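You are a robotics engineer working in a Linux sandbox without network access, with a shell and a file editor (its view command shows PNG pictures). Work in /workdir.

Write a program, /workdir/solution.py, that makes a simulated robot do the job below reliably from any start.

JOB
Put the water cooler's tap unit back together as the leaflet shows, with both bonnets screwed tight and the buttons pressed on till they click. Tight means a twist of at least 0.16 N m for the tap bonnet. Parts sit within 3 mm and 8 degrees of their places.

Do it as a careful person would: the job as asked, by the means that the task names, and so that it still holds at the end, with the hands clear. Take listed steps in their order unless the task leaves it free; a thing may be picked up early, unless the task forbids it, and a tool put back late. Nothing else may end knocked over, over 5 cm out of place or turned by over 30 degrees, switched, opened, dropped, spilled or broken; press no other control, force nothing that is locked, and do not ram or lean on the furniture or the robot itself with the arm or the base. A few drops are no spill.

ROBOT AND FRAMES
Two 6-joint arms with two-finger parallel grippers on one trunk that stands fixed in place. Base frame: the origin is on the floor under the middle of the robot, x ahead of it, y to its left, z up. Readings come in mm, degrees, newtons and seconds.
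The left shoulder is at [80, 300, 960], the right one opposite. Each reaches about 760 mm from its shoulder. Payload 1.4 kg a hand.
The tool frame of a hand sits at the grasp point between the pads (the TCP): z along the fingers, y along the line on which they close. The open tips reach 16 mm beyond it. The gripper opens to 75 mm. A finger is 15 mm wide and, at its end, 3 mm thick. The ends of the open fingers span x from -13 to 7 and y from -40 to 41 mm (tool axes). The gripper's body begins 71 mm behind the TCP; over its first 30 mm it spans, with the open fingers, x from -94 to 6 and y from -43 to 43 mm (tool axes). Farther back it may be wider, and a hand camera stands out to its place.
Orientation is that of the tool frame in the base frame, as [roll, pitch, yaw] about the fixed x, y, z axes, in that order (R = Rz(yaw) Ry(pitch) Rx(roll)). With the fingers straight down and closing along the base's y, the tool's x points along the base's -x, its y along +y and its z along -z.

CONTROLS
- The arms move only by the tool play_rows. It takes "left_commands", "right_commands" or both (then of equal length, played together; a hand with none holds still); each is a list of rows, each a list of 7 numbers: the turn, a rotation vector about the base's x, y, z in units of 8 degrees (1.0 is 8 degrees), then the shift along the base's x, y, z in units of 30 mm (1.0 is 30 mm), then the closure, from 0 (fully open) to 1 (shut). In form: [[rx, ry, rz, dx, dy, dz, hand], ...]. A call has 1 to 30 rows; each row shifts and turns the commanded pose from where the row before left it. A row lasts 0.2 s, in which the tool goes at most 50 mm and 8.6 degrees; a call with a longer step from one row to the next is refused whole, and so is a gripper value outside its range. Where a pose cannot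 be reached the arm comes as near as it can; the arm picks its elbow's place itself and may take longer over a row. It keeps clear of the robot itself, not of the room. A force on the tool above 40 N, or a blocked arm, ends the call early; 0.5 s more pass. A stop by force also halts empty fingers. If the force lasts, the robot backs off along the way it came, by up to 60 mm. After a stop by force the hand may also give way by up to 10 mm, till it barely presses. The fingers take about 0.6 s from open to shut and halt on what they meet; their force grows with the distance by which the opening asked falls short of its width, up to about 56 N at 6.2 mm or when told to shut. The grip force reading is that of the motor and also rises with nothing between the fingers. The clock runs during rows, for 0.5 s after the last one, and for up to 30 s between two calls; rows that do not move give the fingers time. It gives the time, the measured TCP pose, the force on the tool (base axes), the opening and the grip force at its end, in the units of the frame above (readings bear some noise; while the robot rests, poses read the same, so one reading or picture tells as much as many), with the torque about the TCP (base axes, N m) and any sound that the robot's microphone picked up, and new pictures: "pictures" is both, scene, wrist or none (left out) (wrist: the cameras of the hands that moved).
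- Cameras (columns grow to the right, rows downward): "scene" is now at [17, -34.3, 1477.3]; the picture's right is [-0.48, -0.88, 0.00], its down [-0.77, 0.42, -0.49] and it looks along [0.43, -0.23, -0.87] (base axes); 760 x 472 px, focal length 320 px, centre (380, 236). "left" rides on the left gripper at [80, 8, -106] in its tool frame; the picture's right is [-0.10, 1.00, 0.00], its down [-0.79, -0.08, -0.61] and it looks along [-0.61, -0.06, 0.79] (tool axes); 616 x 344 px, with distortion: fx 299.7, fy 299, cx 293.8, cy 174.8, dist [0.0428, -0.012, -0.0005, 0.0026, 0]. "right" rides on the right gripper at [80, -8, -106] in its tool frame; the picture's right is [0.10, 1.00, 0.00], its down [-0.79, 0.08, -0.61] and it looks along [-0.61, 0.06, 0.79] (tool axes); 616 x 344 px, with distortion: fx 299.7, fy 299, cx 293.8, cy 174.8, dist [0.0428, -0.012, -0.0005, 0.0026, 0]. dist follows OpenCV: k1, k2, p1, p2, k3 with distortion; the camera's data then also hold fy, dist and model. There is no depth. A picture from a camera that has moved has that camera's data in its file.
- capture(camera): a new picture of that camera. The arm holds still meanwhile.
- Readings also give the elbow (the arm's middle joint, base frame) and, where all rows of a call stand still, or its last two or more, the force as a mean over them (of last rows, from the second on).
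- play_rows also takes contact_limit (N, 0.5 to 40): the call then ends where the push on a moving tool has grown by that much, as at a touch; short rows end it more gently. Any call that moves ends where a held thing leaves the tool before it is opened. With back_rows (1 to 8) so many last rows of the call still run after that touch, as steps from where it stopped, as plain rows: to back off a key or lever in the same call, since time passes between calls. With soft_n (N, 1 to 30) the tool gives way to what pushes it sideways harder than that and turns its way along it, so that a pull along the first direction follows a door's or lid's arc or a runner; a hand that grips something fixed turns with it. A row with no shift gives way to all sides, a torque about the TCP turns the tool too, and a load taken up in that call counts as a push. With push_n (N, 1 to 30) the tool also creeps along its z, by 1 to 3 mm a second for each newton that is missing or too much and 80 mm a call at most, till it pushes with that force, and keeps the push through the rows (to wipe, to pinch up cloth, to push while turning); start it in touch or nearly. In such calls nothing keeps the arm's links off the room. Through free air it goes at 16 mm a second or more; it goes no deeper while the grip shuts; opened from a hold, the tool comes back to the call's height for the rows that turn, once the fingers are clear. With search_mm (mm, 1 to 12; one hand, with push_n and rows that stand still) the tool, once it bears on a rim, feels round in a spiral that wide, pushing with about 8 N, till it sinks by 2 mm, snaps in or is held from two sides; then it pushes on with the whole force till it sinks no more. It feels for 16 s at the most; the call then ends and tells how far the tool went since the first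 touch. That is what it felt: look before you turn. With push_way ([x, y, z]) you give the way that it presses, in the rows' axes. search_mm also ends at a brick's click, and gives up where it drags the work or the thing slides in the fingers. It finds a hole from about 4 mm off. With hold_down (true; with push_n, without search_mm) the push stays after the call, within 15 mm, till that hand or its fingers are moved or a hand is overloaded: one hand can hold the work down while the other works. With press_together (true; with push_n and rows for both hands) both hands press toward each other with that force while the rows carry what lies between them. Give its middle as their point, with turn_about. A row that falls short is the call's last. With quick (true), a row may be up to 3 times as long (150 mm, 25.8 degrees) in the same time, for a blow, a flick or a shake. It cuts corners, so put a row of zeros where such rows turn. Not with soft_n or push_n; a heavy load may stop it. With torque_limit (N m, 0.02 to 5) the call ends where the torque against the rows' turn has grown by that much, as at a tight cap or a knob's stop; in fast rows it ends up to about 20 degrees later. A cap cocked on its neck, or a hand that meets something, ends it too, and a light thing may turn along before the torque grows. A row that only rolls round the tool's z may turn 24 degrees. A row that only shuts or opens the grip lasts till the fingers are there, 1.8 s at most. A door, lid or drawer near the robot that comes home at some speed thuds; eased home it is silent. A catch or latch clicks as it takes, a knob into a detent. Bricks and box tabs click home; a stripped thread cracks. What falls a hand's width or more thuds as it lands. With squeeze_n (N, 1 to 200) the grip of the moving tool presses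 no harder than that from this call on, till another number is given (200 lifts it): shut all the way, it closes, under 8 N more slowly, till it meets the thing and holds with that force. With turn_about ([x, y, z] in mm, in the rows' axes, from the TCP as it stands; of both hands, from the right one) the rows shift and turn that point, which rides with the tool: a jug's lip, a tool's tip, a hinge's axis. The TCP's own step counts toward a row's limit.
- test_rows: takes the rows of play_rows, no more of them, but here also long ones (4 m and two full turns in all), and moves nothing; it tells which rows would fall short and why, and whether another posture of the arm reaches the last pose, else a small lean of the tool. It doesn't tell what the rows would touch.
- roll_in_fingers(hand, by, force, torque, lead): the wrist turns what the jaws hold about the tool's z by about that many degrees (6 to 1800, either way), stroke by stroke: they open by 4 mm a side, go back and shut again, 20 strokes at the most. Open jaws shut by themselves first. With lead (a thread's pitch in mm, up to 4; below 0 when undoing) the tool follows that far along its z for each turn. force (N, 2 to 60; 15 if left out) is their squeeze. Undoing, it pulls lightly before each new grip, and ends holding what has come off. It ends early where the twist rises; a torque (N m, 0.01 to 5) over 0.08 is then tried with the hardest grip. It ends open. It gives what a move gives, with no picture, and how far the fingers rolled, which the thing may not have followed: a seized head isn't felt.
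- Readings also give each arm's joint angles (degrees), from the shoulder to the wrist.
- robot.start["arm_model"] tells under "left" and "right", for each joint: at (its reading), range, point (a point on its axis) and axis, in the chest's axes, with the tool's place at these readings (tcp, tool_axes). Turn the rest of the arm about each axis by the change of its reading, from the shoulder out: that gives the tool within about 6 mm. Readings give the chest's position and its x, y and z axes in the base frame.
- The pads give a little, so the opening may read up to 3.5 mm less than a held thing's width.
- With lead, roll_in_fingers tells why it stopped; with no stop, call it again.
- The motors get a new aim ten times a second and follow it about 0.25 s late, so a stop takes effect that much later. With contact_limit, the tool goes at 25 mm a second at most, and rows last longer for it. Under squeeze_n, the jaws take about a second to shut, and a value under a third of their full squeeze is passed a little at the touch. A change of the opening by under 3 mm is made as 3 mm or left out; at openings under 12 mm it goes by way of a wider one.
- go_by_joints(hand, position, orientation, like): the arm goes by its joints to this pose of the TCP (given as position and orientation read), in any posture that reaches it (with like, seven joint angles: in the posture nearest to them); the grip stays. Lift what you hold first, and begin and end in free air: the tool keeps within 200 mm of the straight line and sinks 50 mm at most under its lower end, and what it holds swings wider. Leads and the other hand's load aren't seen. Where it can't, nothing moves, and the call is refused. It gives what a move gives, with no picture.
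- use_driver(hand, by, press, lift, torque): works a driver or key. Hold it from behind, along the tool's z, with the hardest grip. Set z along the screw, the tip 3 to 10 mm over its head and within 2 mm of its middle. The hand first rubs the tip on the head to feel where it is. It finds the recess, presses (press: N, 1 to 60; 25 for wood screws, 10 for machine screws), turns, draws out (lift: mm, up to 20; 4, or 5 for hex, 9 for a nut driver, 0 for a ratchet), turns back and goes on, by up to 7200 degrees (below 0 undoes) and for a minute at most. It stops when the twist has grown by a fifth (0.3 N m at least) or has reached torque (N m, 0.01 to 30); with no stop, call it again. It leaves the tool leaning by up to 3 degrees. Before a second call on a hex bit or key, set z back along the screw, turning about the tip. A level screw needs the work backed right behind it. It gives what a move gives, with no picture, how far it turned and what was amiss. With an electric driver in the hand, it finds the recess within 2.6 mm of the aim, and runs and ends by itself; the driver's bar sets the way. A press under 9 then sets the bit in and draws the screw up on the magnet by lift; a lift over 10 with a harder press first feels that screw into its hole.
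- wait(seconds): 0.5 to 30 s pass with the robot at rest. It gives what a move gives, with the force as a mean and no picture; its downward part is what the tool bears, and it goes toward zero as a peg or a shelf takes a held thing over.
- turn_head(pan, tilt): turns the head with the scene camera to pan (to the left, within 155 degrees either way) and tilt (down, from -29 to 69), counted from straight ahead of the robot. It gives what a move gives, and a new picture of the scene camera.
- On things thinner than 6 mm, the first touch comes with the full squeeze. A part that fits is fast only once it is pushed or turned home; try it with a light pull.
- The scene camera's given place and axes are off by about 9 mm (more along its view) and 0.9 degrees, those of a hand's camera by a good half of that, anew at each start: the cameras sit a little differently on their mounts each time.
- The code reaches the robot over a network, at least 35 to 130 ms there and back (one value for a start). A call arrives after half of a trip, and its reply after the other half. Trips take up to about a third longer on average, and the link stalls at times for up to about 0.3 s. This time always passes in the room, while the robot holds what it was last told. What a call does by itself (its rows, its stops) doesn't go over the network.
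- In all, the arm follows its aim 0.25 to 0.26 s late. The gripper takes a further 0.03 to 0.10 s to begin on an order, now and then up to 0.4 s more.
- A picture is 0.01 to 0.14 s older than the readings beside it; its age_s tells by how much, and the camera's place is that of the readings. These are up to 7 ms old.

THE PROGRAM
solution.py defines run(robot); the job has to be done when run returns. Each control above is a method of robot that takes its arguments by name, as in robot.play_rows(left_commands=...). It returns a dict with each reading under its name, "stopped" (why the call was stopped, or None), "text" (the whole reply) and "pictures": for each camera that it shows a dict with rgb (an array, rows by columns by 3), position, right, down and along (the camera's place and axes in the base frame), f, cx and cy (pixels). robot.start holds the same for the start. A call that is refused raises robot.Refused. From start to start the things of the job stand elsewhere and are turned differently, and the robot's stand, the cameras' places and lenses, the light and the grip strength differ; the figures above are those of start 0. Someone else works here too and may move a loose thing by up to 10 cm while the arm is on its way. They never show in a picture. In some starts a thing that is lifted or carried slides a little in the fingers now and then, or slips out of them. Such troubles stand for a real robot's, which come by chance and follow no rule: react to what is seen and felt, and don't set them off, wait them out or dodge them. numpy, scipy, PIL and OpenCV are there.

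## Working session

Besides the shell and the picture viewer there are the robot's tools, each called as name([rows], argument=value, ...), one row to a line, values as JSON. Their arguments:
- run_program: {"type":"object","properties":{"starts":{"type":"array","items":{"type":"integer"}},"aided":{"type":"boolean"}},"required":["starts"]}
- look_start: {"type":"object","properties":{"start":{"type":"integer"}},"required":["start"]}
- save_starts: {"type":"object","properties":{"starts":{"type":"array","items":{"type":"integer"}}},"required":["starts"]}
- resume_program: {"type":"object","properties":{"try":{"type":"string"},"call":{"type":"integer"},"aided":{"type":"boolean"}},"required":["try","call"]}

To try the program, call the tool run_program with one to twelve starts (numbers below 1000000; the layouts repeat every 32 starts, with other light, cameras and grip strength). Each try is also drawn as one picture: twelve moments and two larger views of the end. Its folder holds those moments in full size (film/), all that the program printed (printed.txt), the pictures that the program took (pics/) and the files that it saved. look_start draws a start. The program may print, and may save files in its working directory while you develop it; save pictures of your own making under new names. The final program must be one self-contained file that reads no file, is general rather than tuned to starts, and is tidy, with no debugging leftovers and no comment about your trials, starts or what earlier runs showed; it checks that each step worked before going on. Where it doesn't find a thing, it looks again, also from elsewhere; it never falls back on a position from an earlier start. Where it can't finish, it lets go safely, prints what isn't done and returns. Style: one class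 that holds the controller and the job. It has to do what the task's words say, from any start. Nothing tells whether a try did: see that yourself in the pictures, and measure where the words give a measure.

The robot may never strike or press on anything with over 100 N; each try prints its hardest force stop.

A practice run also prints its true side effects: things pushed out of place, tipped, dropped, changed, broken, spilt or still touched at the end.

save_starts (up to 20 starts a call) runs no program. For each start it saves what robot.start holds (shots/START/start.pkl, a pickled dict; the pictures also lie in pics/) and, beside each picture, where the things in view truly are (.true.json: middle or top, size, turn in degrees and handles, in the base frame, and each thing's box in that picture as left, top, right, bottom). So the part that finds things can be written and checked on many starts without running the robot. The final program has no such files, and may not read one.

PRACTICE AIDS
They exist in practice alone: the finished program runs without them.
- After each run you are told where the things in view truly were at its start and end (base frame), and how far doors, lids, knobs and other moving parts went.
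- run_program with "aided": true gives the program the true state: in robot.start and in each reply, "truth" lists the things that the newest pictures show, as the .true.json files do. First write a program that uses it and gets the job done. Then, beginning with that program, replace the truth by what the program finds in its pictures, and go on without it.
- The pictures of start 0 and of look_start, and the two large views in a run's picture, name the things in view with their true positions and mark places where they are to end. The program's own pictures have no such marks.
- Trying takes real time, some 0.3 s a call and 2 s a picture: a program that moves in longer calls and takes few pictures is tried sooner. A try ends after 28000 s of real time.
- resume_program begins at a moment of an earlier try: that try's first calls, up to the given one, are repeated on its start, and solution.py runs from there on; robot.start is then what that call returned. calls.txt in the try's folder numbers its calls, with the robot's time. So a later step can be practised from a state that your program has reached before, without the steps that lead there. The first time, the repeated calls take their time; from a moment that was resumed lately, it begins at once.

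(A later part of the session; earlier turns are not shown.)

```bash
cd /workdir; export OMP_NUM_THREADS=1 OPENBLAS_NUM_THREADS=1; sed -n 205,236p runs/048_start429/dev.txt | cut -c1-220; cat dev/om.py; cat dev/x_dev.py | head -150
```

```text
  settle 2 [ 0.7 -0.2 -0.  -0.4 -0.2  0. ] 
  nudge #375 [ 1.1 -0.5 -0.   0.2  0.2 -0.8] h 11.3 F[-1.2 -0.9  0. ] T[ 0.05 -0.02  0.05] op 16.0
  nudge #376 [ 1.2 -0.6 -0.1 -0.1 -0.2 -2.1] h 8.9 F[0.3 0.5 0.5] T[0.01 0.02 0.01] op 16.0
  nudge #377 [ 1.8 -1.1 -0.   0.6  0.7  1.9] h 2.5 F[-0.4 -0.1  0.2] T[-0.01 -0.01 -0.02] op 16.0
  nudge #378 [ 1.8 -1.1 -0.   0.1 -0.1 -0.9] h -0.1 F[-1.1 -0.4  0.8] T[0.01 0.01 0.01] op 16.0
  press 6 h -1.9 F[0.2 0.6 5.5] T[ 0.03 -0.04  0.02] op 16.0 
  press 10 h -4.0 F[1.5 0.8 9.1] T[ 0.01 -0.02  0.04] op 16.0 
  #383 L un81 se67 se60 R un87 se74 se85  seal@right [ -0.5  51.5 166.1] ax[0.8 1.7] y49.9 d[ 0.3 -0.2 -0. ] t0
  HOME seal behind [-0.3 -0.4] above [-0.1  0. ] 
 > leave_seated #383
  #387 L un81 se99 R un95 se73  seal@unit [ -0.3  52.2 166.3] ax[ 0.8 -0.6] y0.0 d[0.5 0.1 0.2] t0
 INSTALLED seal 1
 CHECKPOINT seal-1 call 387 t 761.4 cpu 126
 PLAN seal -1 right grasp 5 lean 42 rating 22.4 to [  0.  -52.1 166. ] [0. 0. 1.] 1s
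 > take #390
  #393 R un95 se93 se93 se63  seal@mat [  -8.1 -140.4    0. ] ax[0. 0.] y0.1 d[ 1.4  0.2 -0.1] t0
  settle 1 [ 0.3 -0.1 -0.  -0.3 -0.4  0. ] 
  #396 R un93 se90 se91 se68  seal@mat [  -8.1 -140.3   -0. ] ax[0. 0.] y0.1 d[ 1.4  0.3 -0.1] t0
  #398 R un67 un74 se51 se86 se81 se73  seal@mat [ -12.5 -142.4   -0.2] ax[0. 0.] y0.1 d[-3.1 -1.7 -0.3] t0
  settle 1 [ 0.1 -0.3 -0.5 -0.3 -0.5 -0.8] 
  #404 R un96 se48 se70  seal@right [ -15.1 -149.9   51.7] ax[8.4 9.6] y50.3 d[0.8 0.7 1.3] t1
 > mate #404
  #407 R un82 se66 se66  seal@right [ -2.5 -51.9 196.1] ax[1.2 0.8] y40.5 d[1.1 0.3 2. ] t12
  #412 L un82 se56 se69 R un77 se73 se65  seal@right [ -0.5 -52.2 182.2] ax[0.5 0.5] y39.9 d[2.  0.9 2.1] t13
  settle 5 [-0.2 -0.4  0.9  0.2 -0.   0.5] 
  #419 L un81 se46 se62 R un80 se63 se79  seal@right [ -0.  -51.8 181.5] ax[ 0.4 -0.1] y39.1 d[1.4 0.1 1.4] t14
  nudge #420 [ 0.2 -0.5  0.8 -0.   0.1 -0.8] h 11.8 F[-0.5 -0.1  0.7] T[0.02 0.04 0.02] op 15.4
  nudge #421 [ 0.3 -0.6  0.8  0.4  0.1 -2. ] h 9.3 F[ 0.2 -0.7  0.1] T[ 0.   -0.02  0.  ] op 15.4
  nudge #422 [ 0.2 -0.5  0.8 -0.4 -0.6 -2.4] h 7.2 F[-1.8  0.   1.9] T[-0.01  0.01  0.04] op 15.4
  nudge #423 [ 0.1 -0.4  0.9 -0.6 -0.5 -4.2] h 6.9 F[-1.5 -0.7  2.2] T[ 0.03 -0.01  0.  ] op 15.4
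  nudge #424 [ 0.1 -0.4  0.9 -0.6 -0.5 -4.5] h 6.9 F[-1.9 -1.9  1.8] T[-0.05  0.01  0.03] op 15.4
  press 6 h 2.1 F[1.3 2.1 3.8] T[ 0.05 -0.05  0.03] op 15.4 
"""montage of overlay jpgs: om.py run 'n1,n2,...|a:b' cols scale [crop x0,y0,x1,y1]"""
import sys,glob,cv2,numpy as np
run=glob.glob('/workdir/runs/'+sys.argv[1]+'*')[0]; F=sorted(glob.glob(run+'/o*.jpg')); N=[int(f[-8:-4]) for f in F]
a=sys.argv[2]
if ':' in a: lo,hi=[int(v) for v in a.split(':')]; sel=[f for f,n in zip(F,N) if lo<=n<=hi]
else: sel=[F[N.index(int(v))] for v in a.split(',') if v]
cols=int(sys.argv[3]) if len(sys.argv)>3 else 3; sc=float(sys.argv[4]) if len(sys.argv)>4 else .4
ims=[]
for f in sel:
    im=cv2.imread(f)
    if len(sys.argv)>5:
        x0,y0,x1,y1=[int(v) for v in sys.argv[5].split(',')]; im=im[y0:y1,x0:x1].copy(); cv2.putText(im,f[-8:-4],(4,22),0,.7,(0,255,255),2)
    ims.append(cv2.resize(im,None,fx=sc,fy=sc,interpolation=cv2.INTER_AREA if sc<1 else cv2.INTER_CUBIC))
h=max(i.shape[0] for i in ims); w=max(i.shape[1] for i in ims); W=np.zeros((-(-len(ims)//cols)*h,cols*w,3),np.uint8)
for k,i in enumerate(ims): W[k//cols*h:k//cols*h+i.shape[0],k%cols*w:k%cols*w+i.shape[1]]=i
cv2.imwrite('/tmp/a.png',W); print(N if len(N)<60 else len(N),W.shape)
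import pickle,time,os,sys,traceback,glob
np.set_printoptions(precision=1,suppress=True,linewidth=220,legacy='1.25')
NAMES={'drip pan':'pan','drip float':'float','drip grille':'grille','tap seal':'seal','tap plunger':'plunger','tap spring':'spring','tap bonnet':'bonnet','blue tap button':'blue','grey tap button':'grey','cooler tap unit':'unit'}
KEEP=False; LOG=[None]; DEPTH=[0]; SIX=np.array([57.3,57.3,57.3,1,1,1])
def log(*a):
    if LOG[0] is None: LOG[0]=open('dev.txt','w')
    print(' '*DEPTH[0],*a,file=LOG[0],flush=True)
class Wrap:
    def __init__(s,robot,n=0): s.r=robot; s.start=robot.start; s.Refused=robot.Refused; s.n=n; s.truth=list(robot.start.get('truth',[])); s.log=[]; s.lags=[]; s.last=robot.start; s.seen={}
    def __getattr__(s,k):
        f=getattr(s.r,k)
        def g(**a):
            try: r=f(**a)
            except s.Refused as e: log('REFUSED',k,e); raise
            s.n+=1
            if s.n>2400: raise TimeoutError('too many calls')
            if r.get('truth') and r.get('pictures'):
                s.truth=r['truth']
            if 'time_s' in r: s.last=r
            s.log.append((s.n,k,a,{q:v for q,v in r.items() if q not in('pictures','arm_model')}))
            odd=[l for l in r.get('text','').split('\n') if l and not l.startswith(('left','right','time_s','chest','head pan','taken','truth','stops so far'))]
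            if odd and k not in('capture','turn_head'): log('!#%d'%s.n,' | '.join(odd)[:200])
            return r
        return g
def truth_frame(t):
    k=NAMES[t['name']]; c=np.array(t['centre'],float); yaw=t.get('yaw',0)*DEG
    if k=='unit': return shift(*c[:2],740)@turn(Z*(yaw+np.pi/2))@shift(-16.5)
    if k=='bonnet' and abs(t.get('tilt',0))>45: return shift(*c)@turn(Z*yaw)@turn(-Y*np.pi/2)@shift(z=-23)
    return shift(c[0],c[1],t['foot_top_z'][0])@turn(Z*(yaw+np.pi/2)*(k in('pan','grille')))
class Dev(TapUnitJob):
    shots=None; note=''
    def open_view(s,name,picture):
        v=super().open_view(name,picture); v.fits=[]; v.n=s.robot.n; v.note=s.note
        if s.shots is None: s.shots=[]
        s.flush(); s.shots.append(v)
        if KEEP: pickle.dump(dict(name=name,picture=picture,job=s.freeze(),truth=s.robot.truth,note=s.note),open('v%04d.pkl'%v.n,'wb'))
        return v
    def flush(s,keep=1):
        if not keep: pickle.dump(s.robot.log,open('log.pkl','wb')); pickle.dump(s.robot.lags,open('lags.pkl','wb'))
        while s.shots and len(s.shots)>keep:
            v=s.shots.pop(0); g=235/max(60,np.percentile(v.rgb[::4,::4],99))
            im=cv2.resize(cv2.convertScaleAbs(v.rgb,alpha=float(g)),None,fx=2,fy=2,interpolation=cv2.INTER_CUBIC)
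            for pixels,normals,offsets,left,strength,ok in {f[-1][:4]:f for f in sorted(v.fits,key=lambda f:float(f[-1].split(':')[1]))}.values():
                for u,l,st in zip((((pixels+normals*(offsets-left)[:,None]+.5)*2-.5)*8).astype(int).tolist(),left,strength):
                    cv2.circle(im,u,7,(0,255,0) if abs(l)<.8 and st>1.6 else (255,0,255) if st>1.6 else (255,160,0),-1,cv2.LINE_AA,3)
            if v.camera.name!='scene': im=np.ascontiguousarray(im[::-1,::-1])
            cv2.putText(im,'%d %s %s %s'%(v.n,v.camera.name,v.note,' '.join(f[-1] for f in v.fits))[:110],(6,24),0,.7,(255,255,0),2)
            cv2.imwrite('o%04d.jpg'%v.n,im[...,::-1],[1,85])
    def report_fit(s,views,group,traces,owners,pixels,normals,offsets,left,strength,support):
        for view in views:
            k=np.array([t[0] is view for t in traces])[owners]
            if k.any(): view.fits.append((pixels[k],normals[k],offsets[k],left[k],strength[k],'%s:%.2f'%(group[0].name[:4],min(.99,np.mean((abs(left[k])<.8)&(strength[k]>1.6))))))
    def freeze(s):
        return pickle.dumps({k:v for k,v in vars(s).items() if k not in('robot','shots','reply')})
    def checkpoint(s,tag):
        open('ck_%s.pkl'%tag,'wb').write(pickle.dumps((s.robot.n,s.freeze()))); log('CHECKPOINT',tag,'call',s.robot.n,'t',s.robot.last.get('time_s'),'cpu %.0f'%time.process_time())
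    def sd(s,thing,rel=None,at=(0,0,0)):
        J=s.twists(thing)-s.twists(rel); p=carry(s.where(thing),at); J=np.vstack([J[:3]/DEG,J[3:]-skew(p)@J[:3]]); return np.sqrt(np.diag(J@s.doubt@J.T).clip(0))
    def true_of(s,p):
        c=carry(s.where(p),p.model.middle); T=[t for t in s.robot.truth if NAMES.get(t['name'])==p.name.split()[0]]
        if not T: return ''
        t=min(T,key=lambda t:np.linalg.norm(t['centre']-c)); U=[t for t in s.robot.truth if t['name']=='cooler tap unit']; u=(s.where(s.unit)-truth_frame(U[0]))[:3,3] if U and np.linalg.norm((c-s.where(s.unit)[:3,3])[:2])<80 else 0
        return 'd%s t%s'%(c-t['centre']-u,t.get('tilt'))
    def state_of(s,p):
        F=inverse(s.where(s.unit))@s.where(p); return '%s@%s %s ax%s y%.1f %s'%(p.name,p.parent.name,F[:3,3],F[:2,2]/DEG,azimuth(F[:3,0])/DEG,s.true_of(p))
    def study(s,part,hands,guide=None):
        r=super().study(part,hands,guide); V=s.shots[-len(hands):]
        log('#%d'%V[-1].n,' '.join(v.camera.name[0].upper()+' '+' '.join(f[-1][:2]+f[-1][-2:] for f in v.fits if f[-1][:4]!='fing') for v in V),'' if r else 'UNSEEN',s.state_of(part)); return r
    def force(s,h): r=s.reply; return 'F%s T%s op %.1f'%(np.array(r[h.name+'_force']),np.array2string(np.array(r[h.name+'_torque']),precision=2),h.opening)
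    def settle(s,hand,goal,about=(0,0,0),allowed=(1,1,1.5,.7,.7,1),tries=8,**o):
        n=s.robot.n; DEPTH[0]+=100; r=super().settle(hand,goal,about,allowed,tries,**o); DEPTH[0]-=100
        if s.robot.n>n: log('settle',s.robot.n-n,s.miss(hand,goal,about)*SIX,'' if r else 'FAIL')
        return r
    def follow(s,hand,path,learn=True,lead=0,**o):
        P=np.array([s.true_joints(hand),*path]); way=np.tanh(np.diff(P,axis=0)[-1]/(.03*DEG))*(np.ptp(P,axis=0)>.1*DEG); sag,fr,q0=hand.sag.copy(),hand.friction.copy(),hand.joints.copy()
        r=super().follow(hand,path,learn,lead,**o)
        s.robot.lags.append(dict(n=s.robot.n,hand=hand.name,way=way,learn=learn,done=r,span=np.ptp(P,axis=0),sag=sag,fr=fr,q0=q0,q=hand.joints.copy(),aim=backward(hand.shoulder,hand.command),err=P[-1]-s.true_joints(hand)))
        return r
    def nudge(s,hand,goal,about,allowed,**o):
        r=super().nudge(hand,goal,about,allowed,**o)
        if DEPTH[0]<100: log('nudge #%d'%s.robot.n,s.miss(hand,goal,about)*SIX,'h %.1f'%s.height(hand.move) if hand.held else '',s.force(hand))
        return r
    def press(s,hand,force,point,**o):
        r=super().press(hand,force,point,**o)
        if hand.held: log('press',force,'h %.1f'%s.height(hand.move),s.force(hand),s.sounds)
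        return r
    def twist(s,hand,part,angle,step,limit):
        n=len(s.robot.log); r=super().twist(hand,part,angle,step,limit); q=s.robot.log[-2][3]; U=s.local(s.unit)
        log('twist #%d %.0f of %.0f'%(s.robot.n,r[0]/DEG,angle/DEG),r[1],q[hand.name+'_force'],q[hand.name+'_torque'],'unit',U[:2,3],'%.1f'%(azimuth(U[:3,0])/DEG)); return r
    def find_way(s,hand,goal,wanted):
        t=time.process_time(); r=super().find_way(hand,goal,wanted)
        if not r or wanted<20 or time.process_time()-t>3: log('travel',hand.name,wanted,len(r) if r else 'NONE',s.links(hand,goal)[-1,:3,3],'%.0fs'%(time.process_time()-t))
        return r
    def locate(s,views,part,rests):
        r=super().locate(views,part,rests); log('locate',len(views),part.name,[(round(m,1),carry(f,part.model.middle).round().tolist()) for m,f in r]); return r
    def plan(s,parts,side):
        t=time.process_time(); m=super().plan(parts,side)
        if m.pull is not None: log('PLAN drag',m.part.name,m.hand.name,m.pull,'rating %.1f'%m.rating,(s.where(m.part)@m.hold)[:3,2],m.tip,'%.0fs'%(time.process_time()-t)); return m
        T=m.target
        log('PLAN',m.part.name,m.side,m.hand.name,'grasp',m.number,'lean',m.grasp.lean,'rating %.1f'%m.rating,'to',T[:3,3],T[:3,2],'%.0fs'%(time.process_time()-t)); return m
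    def plan_strokes(s,part):
        r=super().plan_strokes(part); log('STROKES',r[0].name,r[1].lean,r[2]/DEG,r[3]/DEG); return r
    def insist(s,c,trouble):
        if not c: log('TROUBLE #%d'%s.robot.n,trouble)
        super().insist(c,trouble)
    def install(s,name,side):
        s.note=name; s.checkpoint('%s%d'%(name.split()[0],side)); r=super().install(name,side); log('INSTALLED' if r else 'FAILED',name,side); return r
def _assemble(s,steps):
    keep=STEPS[:]; STEPS[:]=list(steps); TapUnitJob.run(s); STEPS[:]=keep
Dev.assemble=_assemble
def traced(name):
    base=getattr(TapUnitJob,name)
    def f(s,*a,**k):
        log('>',name,'#%d'%s.robot.n); DEPTH[0]+=1
        try: return base(s,*a,**k)
        finally: DEPTH[0]-=1
    setattr(Dev,name,f)
def _home(s,move):
    part=move.part; r=TapUnitJob.is_home(s,move); c=s.low_edge(move).T
    log('HOME' if r else 'NOTHOME',part.kind,'behind',c[0],'above',c[1],s.state_of(move.guide) if move.guide else ''); return r
Dev.is_home=_home
def _confirm(s,view,part,frame,rests):
    r=TapUnitJob.confirm(s,view,part,frame,rests); log('confirm',r,sorted([f[-1][-4:] for f in view.fits if f[-1][:4]==part.name[:4]])[::-1][:6],s.state_of(part)); return r
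Dev.confirm=_confirm
for _n in ('drag','slot_in','feel','tuck','take','mate','lay_down','leave_seated','start_thread','screw','hunt','calibrate','search_seat','search_tray'): traced(_n)
def remodel(j):
    for t in j.things:
        if t.name=='body': t.model=STALK if t.model.corners[:,0].max()>50 else PALM
        elif t.name=='plate': t.model=MOUNT_PLATE
        elif t.name=='unit': t.model=UNIT
        elif hasattr(t,'kind'): t.model=SHAPES[t.kind]; t.misses=getattr(t,'misses',[]); t.lead=getattr(t,'lead',0)
def thaw(robot,run,tag):
    n,b=pickle.loads(open(glob.glob('/workdir/runs/%s/ck_%s.pkl'%(run,tag))[0],'rb').read()); j=Dev.__new__(Dev); j.robot=Wrap(robot,n); vars(j).update(pickle.loads(b))
    j.reply=robot.start; remodel(j); j.random=np.random.default_rng(1)
    return j
def replay(run,n):
    d=pickle.load(open(glob.glob('/workdir/runs/%s/v%04d.pkl'%(run,n))[0],'rb')); j=Dev.__new__(Dev); vars(j).update(pickle.loads(d['job']))
    remodel(j); cam=j.hands[HANDS.index(d['name'])].camera if d['name']!='scene' else j.eye
    pic=d['picture']; v=SimpleNamespace(camera=cam,rgb=pic['rgb'],given=lens_of(pic),image=edge_image(pic['rgb']),maps={},fits=[])
    return j,v,d
def guarded(j,f):
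    try: f()
    except Exception: traceback.print_exc(file=sys.stdout); log(traceback.format_exc())
    j.flush(0); print('calls',j.robot.n,'cpu %.0f'%time.process_time())
```

```bash
cd /workdir; cat src/b_models.py
```

```text
# ---------------------------------------------------------------- models
# A thing's origin is the middle of its foot, z up. The unit's origin is under its pan's middle,
# x towards its back wall.

TAP_SPACING, TAP_TOP, PAN_PLAY = 52.1, 178.0, 0.9


def finger_shape(side):
    outer = np.array([[6.3, 0.6, 15.9], [7.3, 2.2, 12.4], [5.9, 7.7, -9.6], [6.5, 9.7, -17.6],
                      [6.3, 16.3, -32.6], [6.3, 21, -43.6]])
    inner = np.array([[-2.2, 0, 15.6], [-7.4, 0, 12.4], [-20.7, 0.2, -2.6], [-34.7, 1.25, -17.6],
                      [-46.5, 2, -30.6], [-52, 2.6, -35.6]])
    cuts = np.stack([outer, inner, outer * [1, 0, 1] + inner * Y, inner + 2.5 * Y], axis=1)
    blanks = [np.vstack(cuts[:3]), np.vstack(cuts[2:]),
              np.vstack([cuts[5], block((-94, 6.5), (2, 25.5), (-71, -53))])]
    return shape([], [np.vstack([outer[::-1], inner]) * [1, side, 1]], [b * [1, side, 1] for b in blanks])


def unit_shape():
    solids = [soft_block((-48.3, 81.7), (-100, 100), (-20, 12.2), 3.3),
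              soft_block((46, 80.2), (-95.3, 95.3), (0, 168.1), 6)]
    lines = [oblong((-29.8, 29.8), (-85.8, 85.8), 17.8), oblong((-33.9, 33.9), (-89.9, 89.9), 17.8)]
    blanks = []
    for side in (1, -1):
        blanks += [block((30.1 * side, 33.9 * side), (-89.9, 89.9), (12, 17.7)),
                   block((-33.9, 33.9), (86.1 * side, 89.9 * side), (12, 17.7))]
        tap = shift(y=side * TAP_SPACING)
        solids += [carry(tap, lathe((13, 151.9), (13.3, TAP_TOP))),
                   carry(tap, lathe((4.1, 131.9), (6.5, 153), sides=16))]
        lines += [carry(tap, ring(9.3, TAP_TOP)), carry(tap, ring(13.1, 159))]
        blanks.append(carry(tap @ shift(z=160) @ turn(Y * np.pi / 2), lathe((6.5, 12), (6.5, 48), sides=8)))
    return shape(solids, [closed(line) for line in lines], blanks)


def pan_shape():
    walls = [block((-28.3, 28.3), (-84.3, 84.3), (0, 2))]
    for side in (1, -1):
        walls += [block((26.7 * side, 29 * side), (-83.3, 83.3), (0.6, 23.5)),
                  block((-27.3, 27.3), (82.7 * side, 85 * side), (0.6, 23.5))]
    return shape([soft_block((-29, 29), (-85, 85), (0, 24), 0.9, 2.8), lathe((13.1, 3), (13.1, 6.8))],
                 [closed(ring(11.7, 6.8))], walls=walls)


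def grille_shape():
    slots = [oblong((-18.9, 18.9), (side * (18 + 9 * k) - 1.85, side * (18 + 9 * k) + 1.85), 9)
             for k in range(7) for side in (1, -1)]
    lines = [closed(line) for line in [ring(6, 9), oblong((-29.1, 29.1), (-85.2, 85.2), 9, 5.3), *slots]]
    return shape([], lines, [block((-29, 29), (-85, 85), (5, 9), 5.3), block((-25.3, 25.3), (-81.3, 81.3), (0, 5))])


FINGERS = [finger_shape(side) for side in (1, -1)]
PALM = shape([block((-94, 6), (-37, 37), (-91, -66)), block((-87, -1), (-43, 43), (-91, -71)),
              block((-93, -70), (-15, 15), (-109, -91)), lathe((28, -150), (28, -91), sides=12) - 44 * X])
STALK = shape([block((-17, 72), (-12, 12), (-126, -115)),
               np.array([[x, y, z] for x, z in ((80, -103), (98, -118), (85, -134), (67, -120))
                         for y in (-21, 21)], float)])
UNIT = unit_shape()
MAT = shape([], [closed(oblong((-223.5, 91.5), (-380, 380), 0))])
SHAPES = {
    'pan': pan_shape(),
    'float': shape([lathe((10.9, 0), (10.9, 13.6)), lathe((5, 13), (5, 21.2), (3.5, 23.7), sides=16)]),
    'grille': grille_shape(),
    'seal': shape([lathe((7.4, 0), (8.7, 2), (9.05, 21.8))], [closed(ring(3.35, 21.8))]),
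    'plunger': shape([lathe((8.55, 11), (8.55, 14.9)), lathe((3.5, 14), (3.5, 50.2), (2.3, 52.9), sides=16),
                      lathe((1.9, 0), (2.9, 2.6), (2.9, 12), sides=16)]),
    'spring': shape([lathe((5.8, -0.2), (6.35, 1), (6.35, 16), (5.5, 17.3))]),
    'bonnet': shape([lathe((17.3, 0), (17.3, 41.7), (14.7, 46), sides=32)],
                    [closed(ring(14.4, 0)), closed(ring(4.2, 46))]),
    'button': shape([lathe((12.85, 0), (12.8, 13.1), (11.25, 15), (5, 16.7))]),
}

# Balls that cover the arm up to the gripper: joint, centre in that joint's frame, radius.
ARM_BALLS = np.array([[1, 0, 0, z, 48] for z in range(0, 265, 44)]
                     + [[2, -min(z, 60), 0, z, 40] for z in range(35, 246, 35)]
                     + [[3, -50, 0, 35, 38], [3, -55, 0, 74, 42], [4, 0, 0, -5, 42], [4, 0, 0, 30, 30]], float)
MOUNT_PLATE = shape([block((-200, 161), (-403, 403), (800, 864))])
PLATE_ROOM = bounds(np.eye(4), block((-200, 172), (-405, 405), (798, 864)))
HEAD_POST = block((-60, 60), (-45, 45), (860, 1500))
TABLE_TOP = block((-260, 400), (-1500, 1500), (-60, 0))
# Kept clear, in the mat's frame: the wall, the leaflet and its stand, the next workplaces.
SURROUNDINGS = [(np.eye(4), block((285, 400), (-1500, 1500), (0, 900))),
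                (np.eye(4), block((99, 300), (-223, 223), (0, 100))),
                (shift(100, 0, 100) @ turn(Y * 35 * DEG), block((0, 120), (-213, 213), (0, 330))),
                (np.eye(4), block((-110, 30), (458, 1200), (0, 205))),
                (np.eye(4), block((-420, -110), (488, 1200), (0, 15))),
                (np.eye(4), block((30, 300), (600, 1200), (0, 400))),
                (np.eye(4), block((-230, 100), (-1200, -595), (0, 175))),
                (np.eye(4), block((92, 300), (-1200, -550), (0, 400)))]
SURROUNDINGS += [(shift(x, -495), lathe((48, 0), (48, 132))) for x in (-136, 8)]
# Sockets, pegs and rails that belong to the mat.
SURROUNDINGS += [(shift(26, y), lathe((8, 0), (8, 12))) for y in (-235, 235)]
SURROUNDINGS += [(shift(-52, y), lathe((4, 0), (4, 6))) for y in (-166, 166)]
SURROUNDINGS += [(shift(0, y), block((-200, -117), (-4, 4), (0, 10))) for y in (-55, -156)]


def arm_balls(frames):
    joints = frames[ARM_BALLS[:, 0].astype(int)]
    return np.einsum('nab,nb->na', joints[:, :3, :3], ARM_BALLS[:, 1:4]) + joints[:, :3, 3]


# The joints read wrong by about this much, but such that the tool's place is right in one posture.
JOINT_ERROR = np.array([0.6, 1.0, 0.7, 3.5, 2.5, 2.5]) * DEG
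TRUED_POSTURE = np.array([0, 20, 85, 75, 0, 0]) * DEG
HAND_MASS_CENTRE = np.array([-44, 0, -110])
FLEX = np.array([0, 0, 0, 0.007, 0.007, 0.007]) * DEG
DRIFT = np.array([0.12, 0.12, 0.12, 0.25, 0.3, 0.25]) * DEG
STIFFNESS = np.array([80, 80, 80, 10, 10, 10]) * 1000.0
FRICTION = np.array([0.22, 0.55, 0.45, 0.36, 0.3, 0.3]) * DEG
# How far each joint moves the hand per radian, and the room that a way should leave, or else may.
ARM_SWEEP = np.array([750, 750, 500, 250, 200, 320])
ROOMS = (22, 11, 5)
# Free play to either side, which the arm's weight takes up in all but the first joint.
BACKLASH = np.array([0.135, 0.03, 0, 0, 0, 0]) * DEG


def grasp(spot, lean, width, spin=0.0, depth=11.0, merit=0.0):
    """Tool pose in a part's frame, leant by lean degrees, with the fingers reaching down to spot."""
    frame = tool_axes(spin * DEG, lean * DEG) @ shift(z=-depth)
    frame[:3, 3] += np.array(spot) - Z * carry(frame, FINGERS[0].pieces[0].corners)[:, 2].min()
    return SimpleNamespace(hold=frame, width=width, lean=lean, merit=merit)


def round_grasps(low, width, leans, best):
    return [grasp((0, 0, low), lean, width, merit=-abs(lean - best) / 10) for lean in leans]


def crosswise_grasps(height, width, beyond, leans):
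    """Grasps of a lying round part at a height on its axis, with the fingertips so far beyond that axis."""
    grasps = []
    for lean in leans:
        frame, way = tool_axes(0, lean * DEG) @ shift(z=-11), np.sign(lean)
        corners = carry(frame, FINGERS[0].pieces[0].corners)
        depths = way * corners[:, 0]
        level = corners[depths > depths.max() - 2, 2].mean()
        grasps.append(SimpleNamespace(hold=shift(way * (beyond - depths.max()), 0, height - level / 2) @ frame,
                                      width=width, lean=lean, merit=-4))
    return grasps


def endwise_grasps(length, depths):
    """Grasps of a lying part by its two ends."""
    return [SimpleNamespace(hold=shift(z=length / 2) @ turn(X * side * np.pi / 2) @ shift(z=-depth),
                            width=length, lean=0, merit=-depth / 2) for side in (1, -1) for depth in depths]


FROM_TOP, FROM_FOOT = (35, 50, 65, 90, -50, -70, -90), (115, 140, -105, -120, -135, -147)
LEANS = (-20, 0, 15, 25, 35, 42, 48, 53)
SIDE_LEANS = (-52, -45, -35, -20, 0, 20, 35, 45, 52)
GRASPS = {
    'pan': [grasp((x, 83.8, 12), lean, 2.3)
            for x, leans in ((-12, SIDE_LEANS[3:6]), (-4, SIDE_LEANS[4:])) for lean in leans]
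    + [grasp((-27.8, y, 12), lean, 2.3, 90) for y in (-61, -40, 0, 40) for lean in SIDE_LEANS[2 + (y > -50):]]
    + [grasp((-27.8, 63, 12), lean, 2.3, 90) for lean in SIDE_LEANS[4:8]],
    'float': round_grasps(14.5, 10, LEANS, 50) + crosswise_grasps(8, 21.8, 7, FROM_TOP + FROM_FOOT),
    'grille': [grasp((0, y, 5.9), lean, 58, 90) for y in (0, 30, 55, 73) for lean in SIDE_LEANS],
    'seal': round_grasps(14.5, 18, LEANS, 40) + crosswise_grasps(18, 18, 6, FROM_TOP)
    + crosswise_grasps(6, 17.6, 6, FROM_FOOT) + endwise_grasps(21.8, (12,)),
    'plunger': round_grasps(32, 7, LEANS + (65,), 40) + crosswise_grasps(34, 7, 4, FROM_TOP + FROM_FOOT[:2])
    + crosswise_grasps(13, 17.1, 6.5, FROM_FOOT[2:]),
    'spring': round_grasps(6, 12.7, LEANS, 40) + crosswise_grasps(10, 12.7, 4.8, FROM_TOP + FROM_FOOT)
    + endwise_grasps(17.4, (14,)),
    'bonnet': [grasp((0, 0, 18), lean, 34.6, depth=7, merit=-abs(lean - 70) / 20)
               for lean in (*range(40, 141, 10), *range(-140, -39, 10))] + endwise_grasps(46, (8, 15))
    + crosswise_grasps(12, 34.6, 9, FROM_FOOT[2:]),
    'button': round_grasps(3, 25.6, LEANS, 40) + round_grasps(7, 25.6, (56,), 20)
    + crosswise_grasps(8, 25.6, 7, FROM_TOP) + crosswise_grasps(4, 25.6, 7, FROM_FOOT) + endwise_grasps(16.7, (10,)),
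}
# Height of each part's foot in the unit, and how far it sinks from first touch to there.
SEATS = {'pan': (12.2, 6), 'float': (16.2, 3), 'grille': (31, 6), 'seal': (166, 12), 'plunger': (177, 11),
         'spring': (192, 38), 'bonnet': (169, 62), 'button': (221.3, 9)}
# The middle of the pads in the tool's frame.
PAD = np.array([0, 0, 11.0])
# How far a part may be tilted on its way under the taps, how far the hand may bank to take it, and the grip (N).
TILTS = {'pan': (10, 14, 18, 23), 'float': (9, 13, 17), 'grille': (10, 14, 18, 23)}
BANKS = {'float': 10, 'grille': 3.5, 'seal': 10, 'plunger': 8, 'spring': 10, 'bonnet': 8, 'button': 12}
SQUEEZE = {'pan': 200, 'float': 20, 'grille': 200, 'seal': 20, 'plunger': 25, 'spring': 12, 'bonnet': 200,
           'button': 200}


def resting(kind, tilt, lift=0.0):
    """Pose of a part that lies over the origin with its axis tilted by so many degrees."""
    frame = turn(Y * tilt * DEG) @ shift(*-SHAPES[kind].middle)
    return shift(z=lift - carry(frame, SHAPES[kind].corners)[:, 2].min()) @ frame


# How the parts are laid out, then how else they can come to lie.
RESTS = {'pan': [resting('pan', 0)],
         'float': [resting('float', tilt) for tilt in (0, 90, 125)],
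         'grille': [resting('grille', 0, 10), resting('grille', 0)],
         'seal': [resting('seal', tilt) for tilt in (0, 90, 180)],
         'plunger': [resting('plunger', tilt) for tilt in (0, 98)],
         'spring': [resting('spring', tilt) for tilt in (0, 90)],
         'bonnet': [resting('bonnet', tilt) for tilt in (90, 0, 180)],
         'button': [resting('button', tilt) for tilt in (0, 90, 180)]}
# Colours as logarithms against the mat's (brightness, red, blue), and how far the hues may stray.
COLOURS = {'pan': (-1.12, 0.37, -0.15, 0.13), 'float': (-0.66, 1.6, -0.95, 0.3), 'grille': (0.28, 0.36, -0.18, 0.13),
           'seal': (-0.74, 0.97, -1.33, 0.28), 'plunger': (0.18, 0.38, -0.32, 0.14),
           'spring': (-0.18, 0.26, -0.11, 0.14), 'bonnet': (-0.88, 0.33, -0.14, 0.13),
           'blue button': (-0.24, -0.1, 0.58, 0.2), 'grey button': (0.24, 0.35, -0.16, 0.11)}
PARTS = ('blue button', 'seal', 'seal', 'float', 'grille', 'pan', 'bonnet', 'bonnet', 'plunger', 'plunger',
         'grey button', 'spring', 'spring')
ALIKE_AT_BOTH_ENDS = ('seal', 'bonnet', 'button')

# In the mat's frame: the table's front edge, the cells that are searched, and the places to look at.
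TABLE_EDGE = -238.0
CELL = 2.0
CHART = np.dstack(np.broadcast_arrays(*np.mgrid[-270:270:CELL, -560:560:CELL], 14.0))
SURVEY_SPOTS = [(-150, 120), (-140, 330), (80, 300), (20, 170)]
SPARE_SPOTS = [(-60, 0), (-200, 0), (-200, 250), (-60, 400), (-60, 250), (150, 330), (40, 130),
               (110, 470), (-190, 440)]


def chart_cell(point):
    return tuple(((point - CHART[0, 0])[:2] / CELL).astype(int).clip(0, np.array(CHART.shape[:2]) - 1))


# The leaflet's steps: the part and its tap (1 is cold, on the left; 0 is the drip tray).
STEPS = [('pan', 0), ('float', 0), ('grille', 0), *product(('seal', 'plunger', 'spring', 'bonnet'), (1, -1)),
         ('blue button', 1), ('grey button', -1)]
# What each part rests on or slides over.
GUIDES = {'float': 'pan', 'grille': 'pan', 'spring': 'plunger', 'bonnet': 'plunger', 'button': 'plunger'}
# The fingers' room to either side of a part, their opening between strokes and for a drag, and a drag's leans.
GAP = 5.0
STROKE_OPENING = 48.0
DRAG_OPENING = 44.0
DRAG_LEANS = (0, 20, 35, 45, 52, 55, 58, 61)


def seat(kind, side):
    """A part's final pose in the unit's frame."""
    return shift(0, side * TAP_SPACING, SEATS[kind][0])


# A tray part enters so far behind, inward of and above its place, and is then drawn forward in steps.
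ENTRIES = {'pan': (3, 3, 0), 'float': (0.8, 0, -1.7), 'grille': (0.9, 2.6, 1.2)}
TUCKS = {'pan': 1.7, 'float': 0.7, 'grille': 1.4}
# Height over its seat at which a part has entered, the offsets that feel for the way in, and the pushes after (N).
ENTERED = {'pan': 2.8, 'float': 1.6, 'grille': 3, 'seal': 10.6, 'plunger': 8, 'spring': 3, 'bonnet': 5.6, 'button': 4}
FEELS = [(0, 0), (-1.5, 0), (0, 1.3), (1.5, 0), (0, -1.3), (-3, 0), (-1.5, 1.8), (1.5, 1.8), (3, 0), (1.5, -1.8),
         (-1.5, -1.8), (0, 0)]
PRESSES = {'seal': (6, 10), 'plunger': (6,), 'bonnet': (4,), 'button': (7, 11, 14, 17)}
# How far above and behind its place a part may be let go, and how far off it may then sit (sideways, up, tilt).
HOME = {'pan': (3.5, 2), 'float': (2, 1.6), 'grille': (4, 3), 'seal': (3, 4), 'plunger': (3, 4), 'spring': (6, 6),
        'bonnet': (7.7, 4)}
SITS = {'pan': (2.8, 1.8, 3), 'float': (2.8, 1.6, 6), 'grille': (2.8, 1.8, 3), 'seal': (3, 3, 12), 'plunger': (3, 3, 8),
        'spring': (4, 4, 15), 'button': (3, 3, 9)}
```

```bash
cd /workdir; export OMP_NUM_THREADS=1 OPENBLAS_NUM_THREADS=1; rm -f /tmp/a.png; python3 dev/om.py 048_start429 403:450 3 0.5
```

```text
856 (1720, 1848, 3)
```

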